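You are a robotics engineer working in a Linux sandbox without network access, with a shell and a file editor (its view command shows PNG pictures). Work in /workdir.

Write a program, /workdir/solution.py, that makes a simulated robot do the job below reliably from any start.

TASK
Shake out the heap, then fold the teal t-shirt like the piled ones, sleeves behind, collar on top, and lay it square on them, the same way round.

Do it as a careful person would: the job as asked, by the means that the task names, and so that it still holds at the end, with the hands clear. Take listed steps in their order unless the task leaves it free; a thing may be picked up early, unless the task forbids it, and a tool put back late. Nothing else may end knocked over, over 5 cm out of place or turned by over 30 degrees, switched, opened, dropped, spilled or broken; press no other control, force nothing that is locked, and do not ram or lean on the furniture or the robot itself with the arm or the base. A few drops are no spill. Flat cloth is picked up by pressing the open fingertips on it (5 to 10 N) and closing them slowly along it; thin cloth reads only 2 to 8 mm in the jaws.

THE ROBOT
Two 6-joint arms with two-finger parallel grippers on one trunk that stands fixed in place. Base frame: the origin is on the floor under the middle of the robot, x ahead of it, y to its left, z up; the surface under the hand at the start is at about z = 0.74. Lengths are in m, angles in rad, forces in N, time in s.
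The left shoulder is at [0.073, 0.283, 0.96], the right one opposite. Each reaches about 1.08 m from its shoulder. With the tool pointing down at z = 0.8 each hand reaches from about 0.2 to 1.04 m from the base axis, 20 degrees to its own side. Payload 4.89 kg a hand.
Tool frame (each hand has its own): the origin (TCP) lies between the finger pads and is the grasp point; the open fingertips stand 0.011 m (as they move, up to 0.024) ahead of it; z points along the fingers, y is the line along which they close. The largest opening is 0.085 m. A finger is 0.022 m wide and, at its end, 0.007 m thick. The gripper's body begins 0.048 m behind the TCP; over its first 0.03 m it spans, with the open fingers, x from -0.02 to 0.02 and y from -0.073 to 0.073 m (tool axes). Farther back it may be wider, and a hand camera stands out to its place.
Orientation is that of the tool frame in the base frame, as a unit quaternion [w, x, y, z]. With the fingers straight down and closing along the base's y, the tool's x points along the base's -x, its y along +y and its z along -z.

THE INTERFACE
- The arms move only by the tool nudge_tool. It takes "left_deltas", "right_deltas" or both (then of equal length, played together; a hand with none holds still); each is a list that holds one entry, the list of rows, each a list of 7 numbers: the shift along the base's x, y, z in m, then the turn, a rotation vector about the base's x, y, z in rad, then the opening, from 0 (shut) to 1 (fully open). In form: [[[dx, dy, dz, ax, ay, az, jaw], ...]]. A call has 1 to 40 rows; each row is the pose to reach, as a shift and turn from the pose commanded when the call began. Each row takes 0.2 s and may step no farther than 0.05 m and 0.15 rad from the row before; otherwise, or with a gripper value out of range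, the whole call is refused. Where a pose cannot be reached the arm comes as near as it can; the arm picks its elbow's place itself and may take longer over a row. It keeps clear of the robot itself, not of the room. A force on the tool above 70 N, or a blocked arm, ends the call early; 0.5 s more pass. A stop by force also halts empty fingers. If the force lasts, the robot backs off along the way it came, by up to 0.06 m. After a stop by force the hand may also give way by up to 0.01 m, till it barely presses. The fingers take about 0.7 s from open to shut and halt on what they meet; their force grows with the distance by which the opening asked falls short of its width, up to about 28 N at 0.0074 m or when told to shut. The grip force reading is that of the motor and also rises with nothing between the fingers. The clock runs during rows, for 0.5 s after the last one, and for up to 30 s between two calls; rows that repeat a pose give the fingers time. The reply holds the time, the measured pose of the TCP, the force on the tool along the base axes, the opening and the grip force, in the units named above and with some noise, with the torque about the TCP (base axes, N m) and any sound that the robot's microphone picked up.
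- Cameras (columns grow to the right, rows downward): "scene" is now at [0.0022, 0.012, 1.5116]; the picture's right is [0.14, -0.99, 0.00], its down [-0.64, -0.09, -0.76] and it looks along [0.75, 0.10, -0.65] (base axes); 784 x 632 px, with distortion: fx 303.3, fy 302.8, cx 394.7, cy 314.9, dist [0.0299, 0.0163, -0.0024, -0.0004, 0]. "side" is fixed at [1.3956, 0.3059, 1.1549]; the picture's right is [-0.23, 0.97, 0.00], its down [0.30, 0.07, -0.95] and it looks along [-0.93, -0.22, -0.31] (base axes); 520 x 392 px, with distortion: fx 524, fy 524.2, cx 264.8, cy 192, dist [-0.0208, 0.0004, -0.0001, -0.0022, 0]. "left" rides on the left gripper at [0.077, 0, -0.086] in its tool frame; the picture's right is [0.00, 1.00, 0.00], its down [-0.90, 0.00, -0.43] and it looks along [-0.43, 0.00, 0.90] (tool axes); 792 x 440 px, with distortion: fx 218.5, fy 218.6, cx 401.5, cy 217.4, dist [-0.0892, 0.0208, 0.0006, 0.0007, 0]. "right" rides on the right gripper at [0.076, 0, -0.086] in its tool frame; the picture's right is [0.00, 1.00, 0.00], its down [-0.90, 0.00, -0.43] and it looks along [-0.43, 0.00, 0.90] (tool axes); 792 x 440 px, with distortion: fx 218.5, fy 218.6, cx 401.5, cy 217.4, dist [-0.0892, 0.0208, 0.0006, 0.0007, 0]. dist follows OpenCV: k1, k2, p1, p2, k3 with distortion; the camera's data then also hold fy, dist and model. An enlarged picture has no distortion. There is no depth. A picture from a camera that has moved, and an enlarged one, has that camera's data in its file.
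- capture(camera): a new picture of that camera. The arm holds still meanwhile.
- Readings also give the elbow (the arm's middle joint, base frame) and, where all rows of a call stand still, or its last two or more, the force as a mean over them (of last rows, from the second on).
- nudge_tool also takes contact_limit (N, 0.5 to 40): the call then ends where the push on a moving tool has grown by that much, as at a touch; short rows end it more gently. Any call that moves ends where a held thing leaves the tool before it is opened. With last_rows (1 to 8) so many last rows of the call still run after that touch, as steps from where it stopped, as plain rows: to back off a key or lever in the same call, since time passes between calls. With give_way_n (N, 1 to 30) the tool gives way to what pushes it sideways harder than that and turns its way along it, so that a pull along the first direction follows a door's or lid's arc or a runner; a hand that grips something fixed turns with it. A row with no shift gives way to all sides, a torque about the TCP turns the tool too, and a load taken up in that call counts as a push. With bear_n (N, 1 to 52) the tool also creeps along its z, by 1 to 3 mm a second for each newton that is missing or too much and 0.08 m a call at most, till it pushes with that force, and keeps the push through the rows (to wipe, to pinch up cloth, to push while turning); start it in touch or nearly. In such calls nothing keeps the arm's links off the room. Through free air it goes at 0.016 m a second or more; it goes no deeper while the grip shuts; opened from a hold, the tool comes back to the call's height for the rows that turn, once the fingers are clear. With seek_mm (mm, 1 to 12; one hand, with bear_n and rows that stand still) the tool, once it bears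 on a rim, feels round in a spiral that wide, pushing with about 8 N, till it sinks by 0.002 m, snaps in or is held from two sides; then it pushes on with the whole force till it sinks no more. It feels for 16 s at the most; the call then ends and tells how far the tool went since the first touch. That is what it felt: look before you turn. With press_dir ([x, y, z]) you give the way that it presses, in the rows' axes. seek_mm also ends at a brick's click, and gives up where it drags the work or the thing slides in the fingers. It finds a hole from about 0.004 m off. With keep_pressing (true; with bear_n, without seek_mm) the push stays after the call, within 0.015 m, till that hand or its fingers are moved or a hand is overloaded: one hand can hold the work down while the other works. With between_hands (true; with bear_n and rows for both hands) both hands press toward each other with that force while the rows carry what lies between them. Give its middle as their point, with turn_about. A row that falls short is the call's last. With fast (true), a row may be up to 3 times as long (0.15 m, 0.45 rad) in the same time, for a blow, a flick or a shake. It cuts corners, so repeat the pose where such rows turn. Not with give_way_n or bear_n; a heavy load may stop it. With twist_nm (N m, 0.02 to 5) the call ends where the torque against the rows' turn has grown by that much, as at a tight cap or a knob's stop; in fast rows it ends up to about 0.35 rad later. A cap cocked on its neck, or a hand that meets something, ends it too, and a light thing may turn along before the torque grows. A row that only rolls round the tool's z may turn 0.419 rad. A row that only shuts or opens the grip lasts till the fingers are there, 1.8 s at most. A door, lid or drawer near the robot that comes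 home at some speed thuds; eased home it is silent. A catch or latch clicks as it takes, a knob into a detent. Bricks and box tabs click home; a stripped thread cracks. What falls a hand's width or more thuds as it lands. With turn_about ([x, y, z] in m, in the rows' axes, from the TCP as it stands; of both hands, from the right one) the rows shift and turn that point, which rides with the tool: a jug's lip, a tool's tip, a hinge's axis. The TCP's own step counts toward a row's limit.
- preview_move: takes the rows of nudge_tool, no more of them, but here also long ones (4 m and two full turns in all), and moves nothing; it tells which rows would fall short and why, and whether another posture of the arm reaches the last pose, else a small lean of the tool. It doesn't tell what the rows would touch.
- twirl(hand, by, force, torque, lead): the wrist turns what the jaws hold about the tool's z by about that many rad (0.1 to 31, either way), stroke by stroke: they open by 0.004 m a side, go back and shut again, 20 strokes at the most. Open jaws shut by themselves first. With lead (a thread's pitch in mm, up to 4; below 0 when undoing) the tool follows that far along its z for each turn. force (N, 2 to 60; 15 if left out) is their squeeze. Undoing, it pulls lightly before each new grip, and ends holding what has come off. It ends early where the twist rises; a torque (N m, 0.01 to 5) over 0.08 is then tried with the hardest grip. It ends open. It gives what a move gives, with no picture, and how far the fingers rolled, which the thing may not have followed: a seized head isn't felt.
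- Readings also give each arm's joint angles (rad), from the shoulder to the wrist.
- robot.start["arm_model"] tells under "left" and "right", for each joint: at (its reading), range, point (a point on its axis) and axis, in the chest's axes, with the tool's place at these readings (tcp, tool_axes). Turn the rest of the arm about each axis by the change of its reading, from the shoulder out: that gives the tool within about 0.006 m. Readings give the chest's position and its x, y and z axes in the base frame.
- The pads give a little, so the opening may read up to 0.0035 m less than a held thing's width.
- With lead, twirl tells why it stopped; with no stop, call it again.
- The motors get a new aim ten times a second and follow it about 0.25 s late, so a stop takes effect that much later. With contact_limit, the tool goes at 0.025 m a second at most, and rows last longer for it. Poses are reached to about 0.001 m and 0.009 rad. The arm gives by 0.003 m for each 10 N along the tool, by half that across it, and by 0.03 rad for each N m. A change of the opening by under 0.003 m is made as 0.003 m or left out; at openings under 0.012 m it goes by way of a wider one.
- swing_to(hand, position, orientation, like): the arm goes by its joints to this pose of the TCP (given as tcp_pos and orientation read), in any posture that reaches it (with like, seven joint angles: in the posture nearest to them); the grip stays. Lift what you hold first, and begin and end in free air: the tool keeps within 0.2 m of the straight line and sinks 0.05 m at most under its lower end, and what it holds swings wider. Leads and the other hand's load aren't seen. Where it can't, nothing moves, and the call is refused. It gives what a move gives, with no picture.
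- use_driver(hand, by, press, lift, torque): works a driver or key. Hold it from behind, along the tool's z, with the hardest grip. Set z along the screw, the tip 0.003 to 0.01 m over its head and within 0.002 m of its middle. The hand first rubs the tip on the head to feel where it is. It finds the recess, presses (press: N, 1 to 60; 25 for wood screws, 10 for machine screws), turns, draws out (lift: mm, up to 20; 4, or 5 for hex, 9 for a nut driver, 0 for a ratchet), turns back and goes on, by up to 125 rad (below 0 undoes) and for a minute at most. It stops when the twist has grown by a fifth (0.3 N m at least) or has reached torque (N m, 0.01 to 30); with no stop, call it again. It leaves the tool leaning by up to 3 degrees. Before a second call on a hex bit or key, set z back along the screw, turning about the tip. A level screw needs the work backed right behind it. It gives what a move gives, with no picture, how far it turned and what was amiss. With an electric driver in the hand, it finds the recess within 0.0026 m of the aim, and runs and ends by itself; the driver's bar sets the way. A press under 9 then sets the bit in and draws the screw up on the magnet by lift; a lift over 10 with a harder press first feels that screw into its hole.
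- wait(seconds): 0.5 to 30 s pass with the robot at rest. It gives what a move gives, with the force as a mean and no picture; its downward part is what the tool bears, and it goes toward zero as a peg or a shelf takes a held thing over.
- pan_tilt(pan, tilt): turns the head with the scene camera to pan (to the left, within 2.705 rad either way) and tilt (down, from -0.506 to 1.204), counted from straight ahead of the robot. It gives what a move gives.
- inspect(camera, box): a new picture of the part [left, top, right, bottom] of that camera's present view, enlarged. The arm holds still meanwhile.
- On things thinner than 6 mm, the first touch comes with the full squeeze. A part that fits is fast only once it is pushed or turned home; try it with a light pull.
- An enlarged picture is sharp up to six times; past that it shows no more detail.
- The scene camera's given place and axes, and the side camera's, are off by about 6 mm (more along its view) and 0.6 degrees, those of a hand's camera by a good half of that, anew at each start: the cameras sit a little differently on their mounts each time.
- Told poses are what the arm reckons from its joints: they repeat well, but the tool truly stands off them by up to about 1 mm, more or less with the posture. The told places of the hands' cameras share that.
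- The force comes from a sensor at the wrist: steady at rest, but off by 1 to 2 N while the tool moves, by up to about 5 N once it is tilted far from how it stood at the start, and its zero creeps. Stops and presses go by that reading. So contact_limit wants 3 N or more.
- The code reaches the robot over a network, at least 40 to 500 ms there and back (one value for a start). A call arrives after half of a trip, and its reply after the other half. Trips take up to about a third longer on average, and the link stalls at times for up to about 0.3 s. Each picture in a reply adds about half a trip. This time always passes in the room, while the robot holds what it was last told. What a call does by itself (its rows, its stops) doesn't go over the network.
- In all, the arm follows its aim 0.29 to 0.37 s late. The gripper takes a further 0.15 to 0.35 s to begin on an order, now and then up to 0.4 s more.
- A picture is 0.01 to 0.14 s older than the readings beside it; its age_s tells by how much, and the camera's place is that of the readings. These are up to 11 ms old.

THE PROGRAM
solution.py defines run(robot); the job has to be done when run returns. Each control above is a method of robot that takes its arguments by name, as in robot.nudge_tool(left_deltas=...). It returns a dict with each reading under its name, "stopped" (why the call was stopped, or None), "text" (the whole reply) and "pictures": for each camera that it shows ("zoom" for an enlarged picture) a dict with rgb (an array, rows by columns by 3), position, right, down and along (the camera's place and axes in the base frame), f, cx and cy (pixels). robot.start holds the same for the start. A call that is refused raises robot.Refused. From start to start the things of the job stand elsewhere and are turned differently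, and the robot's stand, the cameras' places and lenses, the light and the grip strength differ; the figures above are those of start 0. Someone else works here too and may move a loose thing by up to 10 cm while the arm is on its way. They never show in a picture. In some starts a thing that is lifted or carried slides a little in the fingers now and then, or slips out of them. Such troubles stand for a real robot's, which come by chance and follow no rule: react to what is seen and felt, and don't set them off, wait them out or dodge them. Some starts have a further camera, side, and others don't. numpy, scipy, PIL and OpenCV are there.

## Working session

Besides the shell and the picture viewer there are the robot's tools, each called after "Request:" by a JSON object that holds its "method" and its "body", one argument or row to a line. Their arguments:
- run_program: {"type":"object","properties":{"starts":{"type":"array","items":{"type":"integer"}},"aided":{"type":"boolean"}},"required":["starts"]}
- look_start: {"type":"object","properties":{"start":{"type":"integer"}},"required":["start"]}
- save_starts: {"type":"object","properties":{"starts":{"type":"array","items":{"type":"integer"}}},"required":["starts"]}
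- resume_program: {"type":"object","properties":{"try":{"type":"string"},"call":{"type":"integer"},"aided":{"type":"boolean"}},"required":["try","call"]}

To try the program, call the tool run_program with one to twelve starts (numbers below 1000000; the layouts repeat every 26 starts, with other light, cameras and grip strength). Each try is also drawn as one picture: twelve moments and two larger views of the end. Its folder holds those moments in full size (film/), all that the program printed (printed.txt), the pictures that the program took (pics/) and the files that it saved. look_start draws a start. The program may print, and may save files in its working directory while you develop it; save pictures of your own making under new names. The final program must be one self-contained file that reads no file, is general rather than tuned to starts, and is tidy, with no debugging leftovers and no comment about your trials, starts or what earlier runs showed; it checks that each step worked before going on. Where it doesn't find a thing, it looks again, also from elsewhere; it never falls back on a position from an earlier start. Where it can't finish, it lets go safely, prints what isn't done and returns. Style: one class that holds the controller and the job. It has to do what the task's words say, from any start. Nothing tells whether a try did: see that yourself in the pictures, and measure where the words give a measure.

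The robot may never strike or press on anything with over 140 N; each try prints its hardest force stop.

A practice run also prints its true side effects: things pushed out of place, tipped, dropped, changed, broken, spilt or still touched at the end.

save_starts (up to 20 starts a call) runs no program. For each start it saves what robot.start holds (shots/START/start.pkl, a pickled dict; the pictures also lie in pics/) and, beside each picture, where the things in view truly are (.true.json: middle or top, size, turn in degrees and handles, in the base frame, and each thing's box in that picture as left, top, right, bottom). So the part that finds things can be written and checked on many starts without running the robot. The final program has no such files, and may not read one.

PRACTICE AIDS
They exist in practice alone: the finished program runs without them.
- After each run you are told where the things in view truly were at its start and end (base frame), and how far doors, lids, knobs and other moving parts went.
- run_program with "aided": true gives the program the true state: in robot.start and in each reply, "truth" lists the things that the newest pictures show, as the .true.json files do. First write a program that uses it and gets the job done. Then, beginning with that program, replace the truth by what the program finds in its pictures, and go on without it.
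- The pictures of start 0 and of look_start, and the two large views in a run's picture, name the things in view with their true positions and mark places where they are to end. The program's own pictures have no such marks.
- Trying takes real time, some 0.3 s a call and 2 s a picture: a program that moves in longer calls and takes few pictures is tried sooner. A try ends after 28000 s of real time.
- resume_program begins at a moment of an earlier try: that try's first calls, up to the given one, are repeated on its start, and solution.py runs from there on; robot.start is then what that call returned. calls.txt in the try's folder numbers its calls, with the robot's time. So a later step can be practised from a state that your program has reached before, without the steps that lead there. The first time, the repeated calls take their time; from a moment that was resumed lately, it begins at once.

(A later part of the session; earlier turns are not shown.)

```bash
cd /workdir; sed -n 420,860p dev/core.py
```

```text
        """Grows a rectangle from the things on the table out to where the wood ends; maps the free wood."""
        colours, seen = self.from_above(picture, self.table_z)
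        gap = self.distance_from(things)
        seen &= gap > 0.015
        tone = np.log(cv2.GaussianBlur(colours, (0, 0), 0.8) + 8)
        wood = np.median(tone[seen & (gap < 0.1)], axis=0)
        grey = tone.mean(-1)
        tint = np.abs(tone[..., 0] - tone[..., 1] - wood[0] + wood[1])
        near = self.morph(seen & (gap < 0.3), cv2.MORPH_ERODE, 7) & (np.abs(cv2.blur(grey, (9, 9)) - wood.mean()) < 0.4)
        slope = (cv2.Sobel(grey, cv2.CV_32F, 0, 1) + 1j * cv2.Sobel(grey, cv2.CV_32F, 1, 0))[near]
        axes = axes_at(np.angle(np.sum(np.minimum(np.abs(slope), 0.5) ** 2 * np.exp(4j * np.angle(slope)))) / 4)
        middle = self.cells[things].mean(0) @ axes.T
        limits = np.array([middle - 0.15, middle + 0.15]).T
        other = (tint > 0.1) | (np.abs(grey - wood.mean()) > 0.55)
        for axis, end in [(0, 0), (0, 1), (1, 0), (1, 1)] * 3:
            out = middle[axis] + (2 * end - 1) * np.arange(0.0, 1.3, 0.005)
            along = np.linspace(limits[1 - axis, 0] + 0.02, limits[1 - axis, 1] - 0.02, 60)
            spots = out[:, None, None] * axes[axis] + along[None, :, None] * axes[1 - axis]
            inside = ((self.to_cell(spots) >= 0) & (self.to_cell(spots) < GRID)).all(-1)
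            known = self.sample(seen, spots) & inside
            known = known[4:] & known[:-4]
            level = self.sample(grey, spots)
            change = (np.abs(level[4:] - level[:-4]) > 0.13) | self.sample(other, spots)[4:]
            edge = ((change & known).sum(1) > 0.6 * known.sum(1)) & (known.sum(1) >= 8)
            edge = ndimage.minimum_filter1d(edge, 3, origin=-1) | ~inside[4:].any(1)
            limits[axis, end] = out[np.argmax(edge) + 3] if edge.any() else out[-1]
        local = self.cells @ axes.T
        self.table = np.minimum(local - limits[:, 0], limits[:, 1] - local).min(-1)
        self.clutter = self.morph(seen & (gap > 0.06) & (self.table > 0.02) & (tint > 0.2), cv2.MORPH_OPEN, 7)

    def box_of(self, mask, motif):
        """The rectangle round a folded shirt: its middle, width, length and the direction of its collar."""
        (y, x), _, degrees = cv2.minAreaRect((self.rim(mask)[:, ::-1] * 1000).astype(np.float32))
        mark = self.cells[motif].mean(0)
        away = np.array([x, y]) / 1000 - mark
        turn = angle_of(away) + wrap(-np.radians(degrees) - angle_of(away), np.pi / 2)
        local = self.cells[mask] @ axes_at(turn).T
        low, high = np.percentile(local, [2, 98], axis=0)
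        length, width = (high - low) / 0.96
        return dict(middle=(low + high) / 2 @ axes_at(turn), width=width, length=length, turn=turn, mark=mark,
                    filled=mask.sum() * CELL ** 2 / (width * length))

    def find_pile(self, z, near=None, within=True):
        """The well-filled teal rectangle with a print on it, on the level z."""
        teal, red = self.chart(z)
        boxes = []
        for blob in self.blobs(teal & within, 0.02):
            hull = self.hull(blob)
            motif = self.print_in(self.morph(hull, cv2.MORPH_ERODE, 5), teal, red)
            if motif.sum() * CELL ** 2 > 0.002:
                boxes.append(self.box_of(blob | motif | self.morph(motif, cv2.MORPH_DILATE, 7) & hull, motif))
        boxes = [b for b in boxes if b["filled"] > 0.88 and 0.75 < b["width"] / b["length"] < 1.15 and b["length"] < 0.33
                 and (near is None or norm(b["middle"] - near) < 0.16)]
        return dict(max(boxes, key=lambda b: b["filled"]), z=z) if boxes else None

    def level_of(self, middle, low, high):
        """The height at which the two hands' cameras agree best on the print near a place."""
        window = norm(self.cells - middle) < 0.12

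        def mismatch(z):
            views = [self.from_above(self.pictures[h], z) for h in HANDS]
            both = window & views[0][1] & views[1][1]
            return -np.corrcoef(*(colours[both, 0] for colours, _ in views))[0, 1] if both.sum() > 500 else 1.0

        return optimize.minimize_scalar(mismatch, bounds=(low, high), method="bounded", options=dict(xatol=0.001)).x

    def feel_top(self, xy, guess):
        """The height of the pile, by a light touch."""
        hand = min(HANDS, key=lambda h: norm(xy - self.arms[h]["base"][:2]))
        above = self.aim(hand, xy, guess - self.table_z + 0.05, jaw=0.0)
        self.move(*self.transit({hand: self.raised(above, 0.1), OTHER[hand]: self.aside(OTHER[hand], above)}), ({hand: above}, 0.3))
        self.move(({hand: self.raised(above, -0.05)}, 0.012), contact_limit=3.0)
        top = self.pose(hand)[2] - 0.023
        self.move(({hand: self.raised(above, 0.12)}, 0.5))
        return top

    def outline_of(self, box, margin=0.0):
        corners = np.array([[1, 1], [1, -1], [-1, -1], [-1, 1]]) * (np.array([box["length"], box["width"]]) / 2 + margin)
        return box["middle"] + corners @ axes_at(box["turn"])

    def set_pile(self, pile):
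        self.pile, self.known_sites = pile, {}
        self.off_pile = self.signed_distance(self.fill(self.outline_of(pile)))
        self.room = np.minimum(np.minimum(self.table, self.off_pile), self.distance_from(self.clutter) - 0.05)

    def measure_pile(self, near, top=None):
        """Looks closely at the pile; feels for its height if that is not known."""
        for apart in (0.13, 0.2, 0.28):
            self.look(near, apart=apart, height=0.17 + apart)
            top = top or self.feel_top(near, self.level_of(near, self.table_z + 0.01, self.table_z + 0.12))
            pile = self.find_pile(top - 0.01, near)
            if pile:
                return self.set_pile(dict(pile, top=top))
            touched = self.pile and self.find_pile(top - 0.01, near, self.off_pile < 0.01)
            if touched and norm(touched["mark"] - self.pile["mark"]) < 0.012:
                return None
        raise RuntimeError("the pile is not in sight")

    def track_pile(self):
        """Follows the pile if the newest pictures show that it was moved."""
        pile = self.find_pile(self.pile["top"] - 0.01, self.pile["middle"])
        if pile and norm(pile["middle"] - self.pile["middle"]) > 0.03:
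            self.set_pile(dict(self.pile, middle=pile["middle"], turn=pile["turn"], mark=pile["mark"]))

    def teal_things(self, picture, near, within):
        colours, seen = self.from_above(picture, self.table_z)
        teal = self.is_teal(colours) & seen & (norm(self.cells - near) < within)
        return np.any([np.zeros(GRID, bool), *self.blobs(teal, 0.006)[:2]], axis=0)

    def survey(self):
        """Finds the table, the pile and the heap, turning the head and looking again if need be."""
        for pan in (None, 0.0, -0.6, 0.6):
            if pan is not None:
                self.call("pan_tilt", pan=pan, tilt=0.8)
            things = self.teal_things(self.photo("scene"), (0, 0), 1.3)
            if not things.any():
                continue
            self.spot = self.cells[things].mean(0)
            self.look(self.spot, apart=0.2 if pan is None else 0.12 + 0.3 * abs(pan))
            things |= self.teal_things(self.pictures["scene"], self.spot, 0.45)
            pile = self.find_pile(self.table_z + 0.035)
            if pile:
                self.find_table(self.pictures["scene"], things)
                self.measure_pile(pile["middle"])
                heap = things & (self.off_pile > 0.05)
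                if heap.any():
                    self.spot = self.cells[heap].mean(0)
                return
        raise RuntimeError("the pile is not in sight")

    # ----------------------------------------------------------------- the shirt

    def find_shirt(self):
        """The shirt on the table and its print, from the newest pictures."""
        teal, red = self.chart(self.table_z + 0.004)
        teal &= (self.table > 0.004) & (self.off_pile > 0.015) & ~self.clutter
        parts = self.blobs(self.morph(teal, cv2.MORPH_CLOSE, 25), 0.006)
        if not parts:
            return None
        motif = self.print_in(parts[0], teal, red)
        mask = self.blobs(self.morph(parts[0] & teal | motif, cv2.MORPH_CLOSE, 5), 0)[0]
        self.spot = self.cells[mask].mean(0)
        return mask, motif & mask

    def locate(self):
        """Looks for the shirt where it should be, then over the rest of the table."""
        for spot in (self.spot, *(0.65 * heading(a) for a in (0.0, 0.6, -0.6))):
            self.look(spot)
            self.track_pile()
            shirt = self.find_shirt()
            if shirt and norm(self.spot - spot) > 0.15:
                self.look(self.spot)
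                shirt = self.find_shirt()
            if shirt:
                return shirt
        return None

    def off_pattern(self, local):
        """How far points, given in the shirt's own axes, lie outside its flat outline."""
        at = np.moveaxis(local / CELL + np.array(GRID) // 2, -1, 0)
        return ndimage.map_coordinates(self.pattern, at, order=1, mode="nearest")

    def fit(self, mask, motif):
        """Lays the flat outline over the shirt so that it covers it and explains most of its rim."""
        def some(points, count):
            return points[np.linspace(0, len(points) - 1, min(count, len(points))).astype(int)]

        printed = motif.sum() * CELL ** 2 > 0.0006
        rim, body = some(self.rim(mask), 120), some(self.cells[mask], 60)
        marks = some(self.cells[motif], 20 * printed)
        points = np.vstack([rim, body, marks])

        def misfit(places, blur):
            places = np.atleast_2d(places)
            d = points - places[:, None, :2]
            cos, sin = heading(places[:, 2:])
            local = np.stack([d[..., 0] * cos + d[..., 1] * sin, d[..., 1] * cos - d[..., 0] * sin], -1) + MIDDLE
            off = self.off_pattern(local[:, :len(rim) + len(body)])
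            cost = np.clip(off / 0.03, 0, 1).mean(1) - np.exp(-0.5 * (off[:, :len(rim)] / blur) ** 2).mean(1)
            if printed:
                cost += 0.3 * np.clip(norm(local[:, -len(marks):] - PRINT) / 0.06 - 1, 0, 1).mean(1)
            return cost

        shifts = np.arange(-0.12, 0.121, 0.03)
        places = np.stack(np.meshgrid(shifts, shifts, np.arange(0, 2 * np.pi, np.pi / 18)), -1).reshape(-1, 3)
        places[:, :2] += body.mean(0)
        steps = np.vstack([np.zeros(3), np.diag([0.015, 0.015, 0.08])])

        def refine(place, blur):
            return optimize.minimize(lambda p: misfit(p, blur)[0], place, method="Nelder-Mead",
                                     options=dict(initial_simplex=place + steps, xatol=1e-3, fatol=1e-3))

        best = min((refine(p, 0.012) for p in places[np.argsort(misfit(places, 0.022))[:8]]), key=lambda r: r.fun)
        best = refine(best.x, 0.007)
        axes = axes_at(best.x[2])
        origin = best.x[:2] - MIDDLE @ axes
        from_chest = (self.cells[motif] - origin) @ axes.T - PRINT
        on_chest = from_chest[norm(from_chest) < 0.085]
        off = self.off_pattern((rim - origin) @ axes.T)
        return dict(origin=origin, axes=axes, explained=(np.abs(off) < 0.015).mean(), outside=(off > 0.025).mean(),
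                    open=(mask & self.fill(origin + OUTLINE @ axes)).sum() / (self.pattern < 0).sum(),
                    front=len(on_chest) * CELL ** 2 > 0.0005,
                    print_aside=on_chest[:, 0].mean() if len(on_chest) * CELL ** 2 > 0.0066 else None)

    def corner_grip(self, mask, corner, depth=0.022):
        """Where to pinch the cloth at a point of its rim, and the direction in which to close the fingers."""
        points = self.cells[mask]
        inward = unit(points[norm(points - corner) < 0.06].mean(0) - corner)
        return corner + depth * inward, angle_of(inward) + np.pi / 2

    def edge_grip(self, mask, fit, x, top):
        """A grip just inside the shirt's top or bottom edge, at x from its middle, if that edge lies where it should."""
        outward = 1 if top else -1
        edge = np.interp(abs(x), *HALF_OUTLINE[:6].T) if top else HEM[1]
        steps = np.arange(-0.07, 0.05, 0.001)
        line = fit["origin"] + np.c_[np.full(len(steps), x), edge + outward * steps] @ fit["axes"]
        end = np.argmin(self.sample(mask, line))
        if abs(steps[end]) > 0.025:
            return None
        return line[end - 17], angle_of(fit["axes"][0]), np.array([x if fit["front"] else -x, edge - outward * 0.015])

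    def cloth_share(self, mask, xy, radius):
        i, j = np.round(self.to_cell(xy)).astype(int)
        window = np.s_[max(i - 25, 0):i + 26, max(j - 25, 0):j + 26]
        return mask[window][norm(self.cells[window] - xy) < radius].mean()

    def free_corners(self, mask, fit, within):
        """The sleeve tips and hem corners that stand out of the rim, with how well their edges match the flat shirt."""
        rim = self.rim(mask)
        pattern = self.rim(self.fill(fit["origin"] + OUTLINE @ fit["axes"]))
        found = {}
        for kind, place, outward in (("sleeve", SLEEVE, (1, 0.1)), ("hem", HEM, (0.7, -0.7))):
            for side in (1, -1):
                expected = fit["origin"] + place * [side, 1] @ fit["axes"]
                near = rim[norm(rim - expected) < within + 0.02]
                if len(near):
                    corner = near[np.argmax(near @ (np.multiply(outward, [side, 1]) @ fit["axes"]))]
                    if norm(corner - expected) < within and self.cloth_share(mask, corner, 0.04) < 0.42:
                        edges = pattern[norm(pattern - expected) < 0.1] + corner - expected
                        found[kind, side] = corner, (norm(edges[:, None] - rim).min(1) < 0.012).mean()
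        return found

    def as_strip(self, mask, motif):
        """The measures of the shirt if it lies print up with both sides folded under."""
        if motif.sum() * CELL ** 2 < 0.003:
            return None
        rim = self.rim(mask)
        along = np.linalg.eigh(np.cov(self.cells[mask].T))[1][:, 1]
        mark = self.cells[motif].mean(0)
        along *= np.sign((mark - self.cells[mask].mean(0)) @ along)
        axes = np.array([along, across(along)])
        local = (rim - mark) @ axes.T
        hem, collar = np.percentile(local[:, 0], [3, 99])
        if not 0.4 < collar - hem < 0.5:
            return None
        edges, ragged = {}, {}
        for side in (1, -1):
            edge = local[(local[:, 1] * side > 0.03) & (local[:, 0] > hem + 0.025) & (local[:, 0] < collar - 0.055)]
            if len(edge) < 50:
                return None
            edges[side] = np.polyfit(*edge.T, 1)
            ragged[side] = np.abs(edge[:, 1] - np.polyval(edges[side], edge[:, 0])).max()
        widths = np.polyval(edges[1] - edges[-1], [collar - 0.04, hem + 0.02])
        if not (0.13 < widths.min() and widths.max() < 0.29 and max(ragged.values()) < 0.05 and 0.13 < collar < 0.21
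                and 0.88 < mask.sum() * CELL ** 2 / widths.mean() / (collar - hem) < 1.1):
            return None
        return dict(mark=mark, axes=axes, collar=collar, hem=hem, edges=edges, widths=widths, ragged=ragged,
                    offset=-np.polyval(edges[1] + edges[-1], 0) / 2)

    def on_pile(self, strip):
        """How the shirt lies on the pile; None if it does not lie there with its print up.

        Along and across the pile: the shift of its middle, and how far it juts over each of the two edges.
        """
        pile, axes = self.pile, axes_at(self.pile["turn"])
        self.look(pile["middle"], apart=0.13, height=0.3)
        stacks = [b for b in self.blobs(self.morph(self.chart(pile["top"] + 0.008)[0], cv2.MORPH_OPEN, 5), 0.01)
                  if (b & (self.off_pile < 0)).any()]
        if not stacks:
            return None
        motif = self.print_in(self.morph(self.hull(stacks[0]), cv2.MORPH_ERODE, 5), *self.chart(pile["top"] + 0.02))
        if motif.sum() * CELL ** 2 < 0.004:
            return None
        rim, body = ((p - pile["middle"]) @ axes.T for p in (self.rim(stacks[0]), self.cells[stacks[0]]))
        ends = np.array([rim.max(0), -rim.min(0)])
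        low, high = np.percentile(body, [2, 98], axis=0)
        marks = (self.cells[motif] - pile["middle"]) @ axes.T
        mark = marks.mean(0)
        neck = 3 * marks[marks[:, 0] > mark[0] + 0.025, 1].mean() - 2 * mark[1]
        return dict(shift=mark + [strip["collar"] - TOP_HALF / 2, -strip["offset"]],
                    jut=ends - np.array([pile["length"], pile["width"]]) / 2 - PILE_RIM,
                    sticking_out=(ends - np.array([high, -low]) - 0.02 * (high - low)).max(),
                    aside=np.array([mark[1], neck]) - (low[1] + high[1]) / 2, fold=low[0] - 0.004)

    # ------------------------------------------------------------------ pinching

    def pinch_pose(self, hand, xy, closing, jaw, slack, level=0.0, turn=0.0, lean=(0, 0)):
        """The cost and pose for both fingertips on the cloth round xy, closing about along a direction."""
        ahead = self.bearing(hand, xy)
        options = [(np.inf, None)]
        for twist in sorted(np.linspace(-slack, slack, 2 * int(slack / 0.15) + 1), key=abs):
            yaw = ahead - turn / 2 + wrap(closing + twist - np.pi / 2 - ahead + turn / 2, np.pi)
            fingers = xy + np.outer([-1, 0, 1], across(heading(yaw))) * 0.055 * jaw
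            if level < 0.02 and self.sample(self.off_pile, fingers).min() < 0.025:
                continue
            outward = heading(yaw) * np.sign(np.cos(yaw - ahead))
            for tilt in np.arange(outward @ lean, min(0.56, options[-1][0] - 0.3 * abs(twist)), 0.05):
                height = level + (0.024 - 0.013 * jaw ** 2.4) * np.cos(tilt) + 0.011 * abs(np.sin(tilt))
                pose = np.array([*(xy - outward * 0.012 * tilt), self.table_z + height, yaw, *(outward * tilt), jaw])
                if min(self.solve(hand, self.raised(pose, by))[0] for by in (0, 0.07)) > 0:
                    options.append((0.3 * abs(twist) + tilt, pose))
                    break
        return options[-1]

    def pinch(self, poses):
        """Presses the open fingertips on the cloth and closes them slowly along it; an empty other hand makes way."""
        def at(height):
            return {h: self.raised(p, height) for h, p in poses.items()}

        idle = {h: self.aside(h, *poses.values()) for h in HANDS if h not in poses and not self.holds(h)}
        self.move(*self.transit({**at(0.08), **idle}), (at(0.02), 0.3), (at(0.003), 0.1))
        here = {h: self.pose(h) for h in poses}
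        rows = int(2 + 7 * max(p[6] for p in poses.values()))
        legs = [(here, 0.1, 2)]
        for k in range(1, rows + 3):
            sway, share = 0.001 * (k % 2), max(0, 1 - k / rows)
            legs.append(({h: np.r_[p[:2] + sway * heading(p[3]), p[2:6], p[6] * share] for h, p in here.items()}, 0.1))
        self.move(*legs, bear_n=7.0)

    def rim_pose(self, hand, mask, place, level=0.0, depth=0.022, jaw=CORNER_JAW):
        return self.pinch_pose(hand, *self.corner_grip(mask, place, depth), jaw, 1.5, level)[1]

    def pinch_rim(self, hand, mask, place, level=0.0):
        """Pinches the cloth just inside its rim; if it is missed, again farther in and with wider jaws."""
        for depth, jaw in ((0.022, CORNER_JAW), (0.034, 0.5), (0.046, 0.7)):
            pose = self.rim_pose(hand, mask, place, level, depth, jaw)
            if pose is not None:
                self.pinch({hand: pose})
                if self.holds(hand):
                    return
        raise RuntimeError("the cloth could not be pinched")

    def holds(self, hand):
        return self.jaw[hand] < 0.01 and self.state[hand + "_grip_width"] > 0.0007

    def check_grip(self, hands):
        for hand in hands:
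            if not self.holds(hand):
                raise RuntimeError(f"the {hand} hand holds no cloth")

    def release(self, poses, jaw):
        """Legs that open the hands and draw them back along the fingers and up."""
        opened = {h: self.raised(p, 0.004 + 0.04 * jaw * np.sin(norm(p[4:6])), jaw) for h, p in poses.items()}
        eased = {h: self.raised(p, 0.004) for h, p in opened.items()}
        back = {h: p - np.r_[0.05 * self.rotation(p).apply(UP), 0, 0, 0, 0] for h, p in eased.items()}
        return [(opened, 0.1, 2), (eased, 0.1, 2), (back, 0.25), ({h: self.raised(p, 0.07) for h, p in back.items()}, 0.5)]

    def put_down(self, legs, spot):
        """Plays legs that end with the cloth lying round a spot, checks that it came along, and lets go."""
        self.move(*legs)
        self.check_grip(HANDS)
        self.spot = spot
        self.move(*self.release(legs[-1][0], 0.4))

    def carry(self, poses, legs, spot):
        self.pinch(poses)
        self.check_grip(HANDS)
        self.put_down(legs, spot)

    def let_go(self):
        """Lowers what the hands hold, opens them and takes them out of the way, as far as each of these goes."""
        for hand in HANDS:
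            pose = self.pose(hand)
            with suppress(*self.troubles):
                if self.holds(hand) and pose[2] > self.table_z + 0.12:
                    self.move(({hand: self.aim(hand, pose[:2], 0.11, pose[3])}, 0.3))
        for hand in HANDS:
            pose = self.pose(hand)
            with suppress(*self.troubles):
                self.move(({hand: self.raised(pose, 0.004, 0.7)}, 0.1, 4),
                          ({hand: self.aim(hand, pose[:2], max(0.2, pose[2] - self.table_z), pose[3], jaw=0.7)}, 0.3))
        for hand in HANDS:
            home = self.lookout(hand, self.arms[hand]["base"][:2] + [0.5, 0], 0.35)
            with suppress(*self.troubles):
                self.call("swing_to", hand=hand, position=home[:3].tolist(),
                          orientation=np.roll(self.rotation(home).as_quat(), 1).tolist(),
                          like=list(self.robot.start[hand + "_joint angles"]))

    # ------------------------------------------------------------------ carrying

    def sites(self, cloth, reaches, favoured=0.0):
        """Places and directions, with their least margins; first those with most room for the cloth and reach for the hands.

        The cloth's outline and the hands' points are given ahead and to the left of that place. A hand's
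        points come with the reach allowed; the first is where it comes down.
        """
        edges = zip(np.asarray(cloth), np.roll(cloth, 1, 0))
        cloth = np.vstack([np.linspace(a, b, 1 + int(norm(b - a) / 0.04), endpoint=False) for a, b in edges])
        cloth = np.vstack([cloth, (cloth[::4] + cloth.mean(0)) / 2, cloth.mean(0)])
        places = self.cells[60:400:6, 80:820:6].reshape(-1, 2)
        places = places[(self.sample(self.room, places) > -0.02) & (norm(places) < 1.05), None]
        found = []
        for turn in np.radians(np.arange(-60, 61, 10)):
            room, reach = [self.sample(self.room, places + cloth @ axes_at(turn))], []
            for hand, points in reaches.items():
                points = np.asarray(points)
                spots = places + points[:, :2] @ axes_at(turn)
                radius = norm(spots - self.arms[hand]["base"][:2])
                room.append(self.sample(self.off_pile, spots[:, :1]) - 0.04)
                reach += [points[:, 2] - radius, radius - 0.32, spots[..., 0] - 0.3]
            room, reach = np.hstack(room), np.hstack(reach)
            least = np.minimum(room.min(1), reach.min(1))
            score = (least.clip(None, 0.07) + 0.1 * room.clip(None, 0.15).mean(1) + 0.3 * reach.clip(None, 0.2).mean(1)
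                     - 0.015 * abs(turn - favoured))
            for _ in range(5):
                k = score.argmax()
                found.append((score[k], places[k, 0], turn, least[k]))
                score[norm(places[:, 0] - places[k, 0]) < 0.04] = -np.inf
        return [site[1:] for site in sorted(found, key=lambda site: -site[0])[:40]]

    def plan_hold(self, grips, jaw, slack=0.0, level=0.0, line=None, gap=0.01):
        """The ways for both hands to pinch two grips (place, closing direction, point of the shirt), with their costs."""
        options = []
        for order in (grips, grips[::-1]):
            grip = dict(zip(HANDS, order))
            between = grip["left"][0] - grip["right"][0]
            held = {h: np.asarray(grip[h][2]) for h in HANDS}
            start = wrap(angle_of(between) - np.pi / 2)
            end = line(held) - np.pi / 2 if line else 0.0
            if max(abs(start), abs(end)) > 1.9:
                continue
            splay = SPLAY * (norm(between) < 0.25) * unit(between)
            swivel = {h: self.bearing(h, self.pile["middle"]) - self.bearing(h, grip[h][0]) if line else 0.0 for h in HANDS}
            found = {h: self.pinch_pose(h, *grip[h][:2], jaw, slack, level, end - start - swivel[h], -SIDE[h] * splay) for h in HANDS}
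            cost = sum(f[0] for f in found.values()) + abs(start) + abs(end) + 0.7 * (self.as_held(held, MIDDLE)[0] < 0)
            poses = {h: f[1] for h, f in found.items()}
            if np.isfinite(cost) and self.clearance(poses) > gap:
                options.append((cost, poses, held))
        return options

    @staticmethod
```

```bash
cd /workdir; sed -n 860,1275p dev/core.py
```

```text
    @staticmethod
    def cheapest(options):
        return min(options, key=lambda o: o[0])[1:] if options else None

    @staticmethod
    def as_held(held, points):
        """Points of the shirt, print up, as ahead of and left of the middle between the hands that hold it."""
        left = unit(held["left"] - held["right"])
        return (np.asarray(points) - (held["left"] + held["right"]) / 2) @ np.array([-across(left), left]).T

    def hang_of(self, held):
        """Whether a shirt held by one side comes to lie ahead of the hands (1) or behind them, and the hand at its collar."""
        return np.sign(self.as_held(held, MIDDLE)[0]), max(HANDS, key=lambda h: held[h][1])

    def take_both(self, poses):
        """Notes how the two hands hold the cloth: their span, and their yaws from the line between them."""
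        left, right = poses["left"], poses["right"]
        line = np.pi / 2 + wrap(angle_of(left - right) - np.pi / 2)
        self.span = norm((left - right)[:2])
        self.twist = {"left": left[3] - line, "right": right[3] - line}
        return (left + right)[:2] / 2, line

    def stretch(self, held):
        """Widens the span by what creases may have hidden, so that the cloth hangs taut."""
        self.span += 0.005 + np.clip(norm(held["left"] - held["right"]) - self.span, 0, 0.02)

    def pair(self, middle, height, line, rise=0.0):
        """Poses that hold the cloth taut at a height, the line from the right hand to the left at an angle."""
        splay = SPLAY * (self.span < 0.25)
        half = np.sqrt(self.span ** 2 - rise ** 2) / 2
        return {h: self.aim(h, middle + SIDE[h] * half * heading(line), height + SIDE[h] * rise / 2,
                            self.twist[h] + line, -SIDE[h] * splay * heading(line), 0.0) for h in HANDS}

    def lift_both(self, poses, middle, height, line, speed=0.45, first=0.1):
        """Legs that lift the cloth and turn it on the way to a place."""
        start, turn = self.take_both(poses)
        legs = [(self.pair(start, first, turn), 0.25)]
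        count = 1 + int(abs(line - turn) / 0.3)
        for share in np.arange(1, count + 1) / count:
            legs.append((self.pair(start + share * (middle - start), first + share * (height - first), turn + share * (line - turn)), speed))
        return legs

    def farthest(self, poses_at, most):
        """The greatest distance, up to the most, whose poses both hands can reach."""
        return next((d for d in np.arange(most, 0, -0.01) if all(self.solve(h, p)[0] > 0.004 for h, p in poses_at(d).items())), 0)

    def shake(self, poses, times, depth=0.09):
        return [({h: self.raised(p, -depth) for h, p in poses.items()}, 0.7), (poses, 0.7)] * times

    # --------------------------------------------------------------- shaking out

    def grab_heap(self, mask):
        """Takes a fold from the top of the heap; each new attempt reaches deeper."""
        xy = self.cells[np.unravel_index(self.distance_from(~mask).argmax(), GRID)]
        hand = min(HANDS, key=lambda h: max(norm(xy - self.arms[h]["base"][:2]), 0.95))
        pose = self.aim(hand, xy, 0.06 - 0.015 * self.grabs, jaw=1.0)
        self.grabs += 1
        self.move(*self.transit({hand: self.raised(pose, 0.13), OTHER[hand]: self.aside(OTHER[hand], pose)}), ({hand: pose}, 0.3),
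                  ({hand: self.raised(pose, -0.006, 0)}, 0.1, 3), ({hand: self.raised(pose, 0, 0)}, 0.1, 3))
        self.check_grip([hand])
        return hand

    def restart(self, mask, fit, corners):
        """Unfolds the shirt anew, by turns from a corner and from the middle of a long side, which opens folds.

        A sleeve is preferred, and a hand such that the print comes up and the collar lies where there is room to fold.
        """
        self.restarts += 1
        options = []
        for hand in HANDS:
            base = self.arms[hand]["base"][:2]
            options += [(20 + 100 * norm(place - self.spot) + 3 * norm(place - base), hand, place, 0.45) for place in self.rim(mask)[::6]]
            for (kind, side), (place, clean) in corners.items() if self.restarts % 2 else ():
                collar_hand = OTHER[hand] if kind == "hem" else hand
                cramped = 4 * (not self.strip_sites(1, collar_hand)) + self.dead_ends[collar_hand]
                face_down = (hand == "left") != ((side > 0) == fit["front"])
                options.append((4 * (1 - clean) + 2.5 * (kind == "hem") + cramped + 2 * face_down, hand, place, 0.55))
        self.unfold_from(mask, options)

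    def unfold_from(self, mask, options, level=0.0):
        """Unfolds the shirt by the cheapest of some options (cost, hand, place on the rim, length that will hang) in reach."""
        for _, hand, place, length in sorted(options, key=lambda option: option[0] + self.chance.random()):
            if self.rim_pose(hand, mask, place, level) is not None:
                self.pinch_rim(hand, mask, place, level)
                return self.unfold(hand, length)
        raise RuntimeError("the shirt is out of reach")

    def draw_out(self, hand, length):
        """Shakes the shirt from one hand, draws it out along the table and pinches its far end; gives the hands that hold it.

        The first hand keeps its hold only if the two grips are far enough apart to be opposite corners.
        The length is what hangs from the grip: over 0.5 m from a corner, less from anywhere else.
        """
        other, sign = OTHER[hand], SIDE[hand]
        place, turn, _ = self.sites([(-0.04, 0), (0.04, 0), (0.11, -sign * length), (-0.11, -sign * length)],
                                    {hand: [(0, 0, 1.0), (0, -sign * (length + 0.04), 0.99)],
                                     other: [(0, -sign * t, 0.93) for t in (length, 0.4, 0.25)]})[0]
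        back = -sign * across(heading(turn))
        pose = self.pose(hand)
        lifted = self.aim(hand, pose[:2], max(pose[2] - self.table_z, 0.12 + 0.25 * (self.sample(self.off_pile, pose) < 0)), pose[3])
        top = self.aim(hand, place + back * (length + 0.04), length + 0.05)
        self.move(({hand: lifted, other: self.aside(other, pose, top)}, 0.5), ({hand: top}, 0.5),
                  *self.shake({hand: top}, 2), ({}, 0.5),
                  ({hand: self.aim(hand, place + back * 0.13, 0.11)}, 0.45), ({hand: self.aim(hand, place, 0.04)}, 0.3))
        self.check_grip([hand])
        self.look(place + back * (length - 0.1), [other], apart=0.0)
        shirt = self.find_shirt()
        if not shirt:
            raise RuntimeError("the shirt is not in sight")
        points = self.cells[shirt[0]]
        end = points[np.argmax(norm(points - place))]
        taker = hand if self.rim_pose(other, shirt[0], end) is None else other
        opposite = taker == other and length > 0.5 and norm(end - place) > 0.47
        if not opposite:
            self.move(*self.release({hand: self.pose(hand)}, 0.9))
        self.pinch_rim(taker, shirt[0], end)
        return HANDS if opposite else [taker]

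    def open_diagonal(self):
        """Shakes the shirt by two opposite corners and lays it down, its free sleeve toward the robot."""
        poses = {h: self.pose(h) for h in HANDS}
        half = norm(poses["left"][:2] - poses["right"][:2]) / 2
        place, turn, _ = self.sites([(0, half), (-0.35, 0.17), (-0.35, -0.17), (0, -half)],
                                    {h: [(0, SIDE[h] * half, 1.0), (-0.3, SIDE[h] * half, 1.03), (-0.3, -SIDE[h] * 0.13, 0.98)]
                                     for h in HANDS})[0]
        ahead, line = heading(turn), turn + np.pi / 2
        legs = self.lift_both(poses, place - 0.36 * ahead, 0.42, line)
        self.span += 0.012
        top = self.pair(place - 0.36 * ahead, 0.45, line)
        self.put_down([*legs, (top, 0.3), *self.shake(top, 3), ({}, 0.5), (self.pair(place - 0.1 * ahead, 0.1, line), 0.4),
                       (self.pair(place, 0.035, line), 0.25)], place - 0.14 * ahead)

    def unfold(self, hand, length=0.55):
        """Passes the shirt from hand to hand by its far end until they hold opposite corners, and lays it open."""
        self.grabs, self.spreads, self.refolds, self.folded = 3, 0, 0, False
        for _ in range(4):
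            hands = self.draw_out(hand, length)
            if len(hands) == 2:
                return self.open_diagonal()
            hand, length = hands[0], 0.55
        self.move(*self.release({hand: self.pose(hand)}, 0.7))

    def spread(self, *plan):
        self.spreads += 1
        self.carry(*plan)

    def hem_grip(self, mask, fit, corner, side):
        return (*self.corner_grip(mask, corner), (HEM + [-0.016, 0.016]) * [side, 1])

    def plan_spread(self, mask, fit, corners):
        """Pinches on the root of the sleeve and the hem corner of one side."""
        for root in (SLEEVE_ROOT, SLEEVE_ROOT + 0.03, SLEEVE_ROOT - 0.04):
            options = []
            for side in (1, -1):
                shoulder = self.edge_grip(mask, fit, side * root, True)
                if shoulder and ("hem", side) in corners:
                    corner, clean = corners["hem", side]
                    hem = self.hem_grip(mask, fit, corner, np.sign(shoulder[2][0]))
                    for cost, poses, held in self.plan_hold([shoulder, hem], CORNER_JAW, 1.0):
                        options += [(cost - 2 * clean - 30 * min(margin, 0.03), poses, legs, spot)
                                    for margin, legs, spot in islice(self.spreadings(poses, held), 1)]
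            if options:
                return self.cheapest(options)
        if corners:
            self.dead_ends["left" if fit["axes"][1, 1] > 0 else "right"] += 1
        return None

    def spreadings(self, poses, held):
        """The ways to shake the shirt by one side and lay it out print up, with the fold line of that side within reach."""
        way, sleeve_hand = self.hang_of(held)
        side, depth = np.sign(held["left"][0]), SLEEVE_ROOT + SLEEVE[0]
        folds = {h: (side * FOLD_GRIPS[0], -0.03 if h == sleeve_hand else -0.435) for h in HANDS}
        reaches = {h: [(*self.as_held(held, held[h]), 1.0), (way * 0.3, SIDE[h] * 0.18, 1.06), (*self.as_held(held, folds[h]), 0.91)]
                   for h in HANDS}
        body = np.c_[OUTLINE[:, 0].clip(-0.2, 0.2), OUTLINE[:, 1]]
        for place, turn, margin in self.sites(self.as_held(held, body), reaches):
            grips = [(place + self.as_held(held, p) @ axes_at(turn), turn, p) for p in folds.values()]
            if margin < -0.015 or not any(self.strip_sites(*self.hang_of(hold[2])) for hold in self.plan_hold(grips, FOLD_JAW)):
                continue
            ahead, line = way * heading(turn), turn + np.pi / 2
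            self.take_both(poses)

            def at(distance, height):
                return self.pair(place + distance * ahead, height, line, SIDE[sleeve_hand] * 0.04 * self.span)

            far = self.farthest(lambda d: at(d, depth + 0.08), depth if way > 0 else min(depth, (0.38 - place[0]) / ahead[0]))
            far = max(far, 0.1)
            start = max(far - FLING, -FLING if way > 0 else -0.05)
            legs = self.lift_both(poses, place + start * ahead, depth + 0.05, line)
            self.stretch(held)
            top = at(start, depth + 0.11)
            legs += [(top, 0.3), *self.shake(top, 2), ({}, 0.5, 3), (at(far, depth + 0.08), 0.74, 2), (at(0.3 * far, 0.17), 0.74),
                     (self.pair(place, 0.035, line), 0.3)]
            if self.gap_on(legs, poses) > 0.012:
                yield margin - 0.1 * (depth - far), legs, place + 0.2 * ahead

    # ------------------------------------------------------------------- folding

    def plan_side_fold(self, mask, fit, corners):
        """Pinches on the fold line of one side, at the shoulder and at the hem."""
        options = []
        aside = 0.6 * np.clip(fit["print_aside"], -0.025, 0.025)
        for side in (1, -1):
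            grips = [self.edge_grip(mask, fit, side * x + aside, top) for x, top in zip(FOLD_GRIPS, (True, False))]
            if all(grips) and ("hem", side) in corners:
                grips = [(xy, closing, (np.sign(point[0]) * x, point[1])) for (xy, closing, point), x in zip(grips, FOLD_GRIPS)]
                options += self.side_options(grips, 0.0, -4 * corners["hem", side][1])
        return self.cheapest(options)

    def plan_refold(self, strip):
        """Pinches near both ends of a side fold that lies about right, to fold the other side anew."""
        options = []
        ends = np.array([strip["collar"] - 0.04, strip["hem"] + 0.02])
        for side in (1, -1):
            edge = side * np.polyval(strip["edges"][side], ends)
            line = np.clip(HALF_STRIP, edge - 0.025, edge - 0.008)
            error = np.abs(line - HALF_STRIP).max()
            if error < 0.014 and strip["ragged"][side] < 0.015:
                grips = [(strip["mark"] + (a, side * b) @ strip["axes"], angle_of(strip["axes"][1]), (-side * (b + 0.004), a + PRINT[1]))
                         for a, b in zip(ends, line)]
                options += self.side_options(grips, 0.003, 200 * error)
        return self.cheapest(options)

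    def side_options(self, grips, level, doubt):
        return [(cost + doubt - 30 * min(margin, 0.03), poses, legs, spot)
                for cost, poses, held in self.plan_hold(grips, FOLD_JAW, level=level)
                for margin, legs, spot in islice(self.side_foldings(poses, held), 1)]

    def strip_sites(self, way, collar_hand):
        """The sites for the held side's fold from which both hands can take the strip on to the pile."""
        key = way, collar_hand

        def works(place, turn, margin):
            middle = place + way * (HALF_STRIP - 0.02) * heading(turn)
            return margin > -0.01 and self.plan_lay(middle, turn + SIDE[collar_hand] * np.pi / 2, HALF_SPANS[:1], 0.015)

        if key not in self.known_sites:
            near, far = -way * 0.025, way * (2 * HALF_STRIP + 0.015)
            reaches = {h: [(0, SIDE[h] * 0.2, 0.98), (far, SIDE[h] * 0.2, 1.03),
                           (way * (HALF_STRIP - 0.02) + (-0.085 if h == collar_hand else 0.085), 0, 0.96)] for h in HANDS}
            sites = self.sites([(near, 0.24), (far, 0.24), (far, -0.24), (near, -0.24)], reaches, -SIDE[collar_hand] * 0.5)
            self.known_sites[key] = list(islice((site for site in sites if works(*site)), 6))
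        return self.known_sites[key]

    def side_foldings(self, poses, held):
        """The ways to lift the shirt by one side's fold line and lay it down over its other side."""
        way, collar_hand = self.hang_of(held)
        grip = abs(held["left"][0] + held["right"][0]) / 2
        width = grip + HALF_STRIP - ROLL - self.width_error
        far, height = width + OVERRUN, grip + SLEEVE[0] + 0.04
        start = far - (height - width)
        for end, turn, margin in self.strip_sites(way, collar_hand):
            ahead, line = way * heading(turn), turn + np.pi / 2
            place, slanted = end + PULL * ahead, line - way * SIDE[collar_hand] * SLANT / 0.4
            legs = self.lift_both(poses, place + start * ahead, height, slanted)
            self.stretch(held)
            top = self.pair(place + start * ahead, height, slanted)
            arc = [(self.pair(place + a * far * ahead, z * width + 0.02 * (1 - z), line), 0.18)
                   for a, z in ((0.52, 0.76), (0.24, 0.47), (0.08, 0.21))]
            legs += [(top, 0.3), *self.shake(top, 1, 0.04), ({}, 0.5, 7), (self.pair(place + far * ahead, width, slanted), 0.18),
                     ({}, 0.1), *arc, (self.pair(place, 0.034, line), 0.12), (self.pair(end, 0.032, line), 0.08)]
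            if self.gap_on(legs, poses) > 0.012:
                yield margin, legs, place + grip * ahead

    def fold_sides(self, *plan):
        self.folded, self.restarts = True, 1
        self.carry(*plan)

    def is_neat(self, strip):
        """Whether both side folds are straight and where they belong; later strips are judged more mildly."""
        allowed = 0.013 + 0.001 * self.strips
        return ((np.abs(strip["widths"] - 2 * HALF_STRIP) < allowed + np.array([0.002, 0.007])).all()
                and abs(strip["offset"]) < allowed and max(strip["ragged"].values()) < allowed + 0.002)

    def line_on_pile(self, held):
        return np.pi / 2 + wrap(self.pile["turn"] - (held["right"][0] < held["left"][0]) * np.pi)

    def plan_half_fold(self, strip):
        """Pinches across the middle of the strip."""
        along = strip["collar"] - TOP_HALF
        centre = (strip["edges"][1] + strip["edges"][-1]) / 2
        return self.plan_lay(strip["mark"] + (along, np.polyval(centre, along)) @ strip["axes"],
                             angle_of(strip["axes"][0] + strip["axes"][1] * centre[0]))

    def plan_lay(self, middle, facing, spans=HALF_SPANS, gap=0.003, level=0.004):
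        """Lifts the shirt by a line across it, so that it hangs in half, and lays it on the pile collar first."""
        options = []
        for span in spans:
            grips = [(middle + s * span * across(heading(facing)), facing, (-s * span, MIDDLE[1])) for s in (1, -1)]
            for cost, poses, held in self.plan_hold(grips, FOLD_JAW, level=level, line=self.line_on_pile, gap=gap):
                legs = self.lay_legs(poses, self.line_on_pile(held))
                if self.gap_on(legs, poses) > gap:
                    options.append((cost, poses, legs, self.pile["middle"]))
            if options:
                break
        return self.cheapest(options)

    def lay_legs(self, poses, line):
        """Legs that lay the halved shirt on the pile; it is swung ahead if the hands cannot get over the pile's far edge."""
        collar, top = heading(self.pile["turn"]), self.pile["top"] - self.table_z
        fold = self.pile["middle"] - collar * (TOP_HALF / 2 - 0.023)

        def at(ahead, height):
            return self.pair(fold + ahead * collar, top + height, line)

        self.take_both(poses)
        far = self.farthest(lambda d: at(d, TOP_HALF), TOP_HALF + 0.01)
        swing = far < TOP_HALF - 0.03
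        start = far - FLING * swing
        legs = self.lift_both(poses, fold + start * collar, top + TOP_HALF + 0.06, line, 0.15, top + TOP_HALF + 0.07)
        self.span += 0.008
        legs.append((at(start, TOP_HALF + 0.06), 0.2, 12))
        if swing:
            legs += [(at(far, TOP_HALF + 0.05), 0.74), (at(far, TOP_HALF - 0.06), 0.74), (at(0.6 * far, 0.11), 0.5)]
        else:
            legs.append((at(far, TOP_HALF), 0.15))
        return [*legs, (at(0.04, 0.06), 0.18), (at(0, 0.034), 0.12)]

    def is_square(self, lie):
        """Whether the folded shirt matches the pile; later ones are judged more mildly."""
        allowed = min(0.02 + 0.0015 * self.packets, 0.025)
        return max(np.abs(lie["shift"]).max(), lie["jut"].max(), lie["jut"].sum(0).max() - 0.004,
                   lie["sticking_out"] + 0.005, np.abs(lie["aside"]).max() - 0.002) < allowed

    def stack(self, strip, plan):
        """Folds the strip in half onto the pile and checks how it lies; lays it again if need be, else takes it off."""
        for again in (True, False):
            self.carry(*plan)
            lie = self.on_pile(strip)
            if lie and self.is_square(lie):
                return True
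            plan = again and lie and self.plan_lay(self.pile["middle"] + (lie["fold"] + 0.014, lie["shift"][1]) @ axes_at(self.pile["turn"]),
                                                   self.pile["turn"], gap=0.01, level=self.pile["top"] - self.table_z + 0.014)
            if not plan:
                break
        self.packets += 1
        self.take_off_pile()
        return False

    def take_off_pile(self):
        """Takes the shirt off the pile by its fold, off the middle so that a sleeve falls out."""
        places = [self.pile["middle"] + (-self.pile["length"] / 2, aside) @ axes_at(self.pile["turn"]) for aside in (-0.05, 0.05)]
        options = [(5 * norm(place - self.arms[hand]["base"][:2]), hand, place, 0.42) for hand in HANDS for place in places]
        self.unfold_from(self.off_pile < 0, options, self.pile["top"] - self.table_z + 0.012)

    # ------------------------------------------------------------------- the job

    def step(self):
        """Looks at the shirt and does what it needs next; tells whether the job is done."""
        shirt = self.locate()
        if not shirt:
            self.take_off_pile()
            return False
        mask, motif = shirt
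        if self.grabs < 3:
            self.unfold(self.grab_heap(mask), 0.4)
            return False
        strip = self.folded and self.as_strip(mask, motif)
        if strip:
            if self.is_neat(strip):
                self.measure_pile(self.pile["middle"], self.pile["top"])
                plan = self.plan_half_fold(strip)
                if plan:
                    return self.stack(strip, plan)
            self.strips += 1
            self.width_error += 0.5 * np.clip(strip["widths"].mean() - 2 * HALF_STRIP, -0.02, 0.02)
            plan = self.refolds < 3 and self.plan_refold(strip)
            if plan:
                self.refolds += 1
                self.fold_sides(*plan)
                return False
        fit = self.fit(mask, motif)
        whole_print = fit["print_aside"] is not None
        known = not strip and fit["outside"] < 0.12 and (fit["explained"] > 0.48 and fit["open"] > 0.54 or whole_print and fit["open"] > 0.6)
        corners = self.free_corners(mask, fit, 0.08) if known else {}
        self.opened = max(self.opened, fit["open"] * known)
        flat = known and whole_print and fit["open"] > 0.72 and self.opened > (0.82 if self.spreads < 2 else 0.75)
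        fold = flat and self.plan_side_fold(mask, fit, self.free_corners(mask, fit, 0.045))
        spread = not fold and self.spreads < 3 and self.plan_spread(mask, fit, corners)
        if fold:
            self.fold_sides(*fold)
        elif spread:
            self.spread(*spread)
        else:
            self.restart(mask, fit, corners)
        return False

    def recover(self, trouble):
        """Goes on with a hand that still carries the shirt and had no part in the trouble; else lets go."""
        for hand in HANDS:
            if self.holds(hand) and self.pose(hand)[2] > self.table_z + 0.15 and f"{hand} hand" not in str(trouble):
                with suppress(*self.troubles):
                    self.move(({OTHER[hand]: self.raised(self.pose(OTHER[hand]), 0.004, 0.7)}, 0.1, 4))
                    return self.unfold(hand)
                break
        self.let_go()

    def run(self):
        setbacks, trouble = 0, "the time is up"
        while self.state["clock"] < TIME_ALLOWED and setbacks < 8:
            try:
                if self.pile is None:
                    self.survey()
                if self.step():
                    print("The t-shirt is shaken out, folded and lies on the pile.")
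                    return
                setbacks = 0
            except self.troubles as error:
                setbacks, trouble = setbacks + 1, error
                self.recover(error)
        self.let_go()
        print(f"Not done: the t-shirt does not lie folded on the pile ({trouble if setbacks else 'the time is up'}).")


def run(robot):
    ShirtFolder(robot).run()
```

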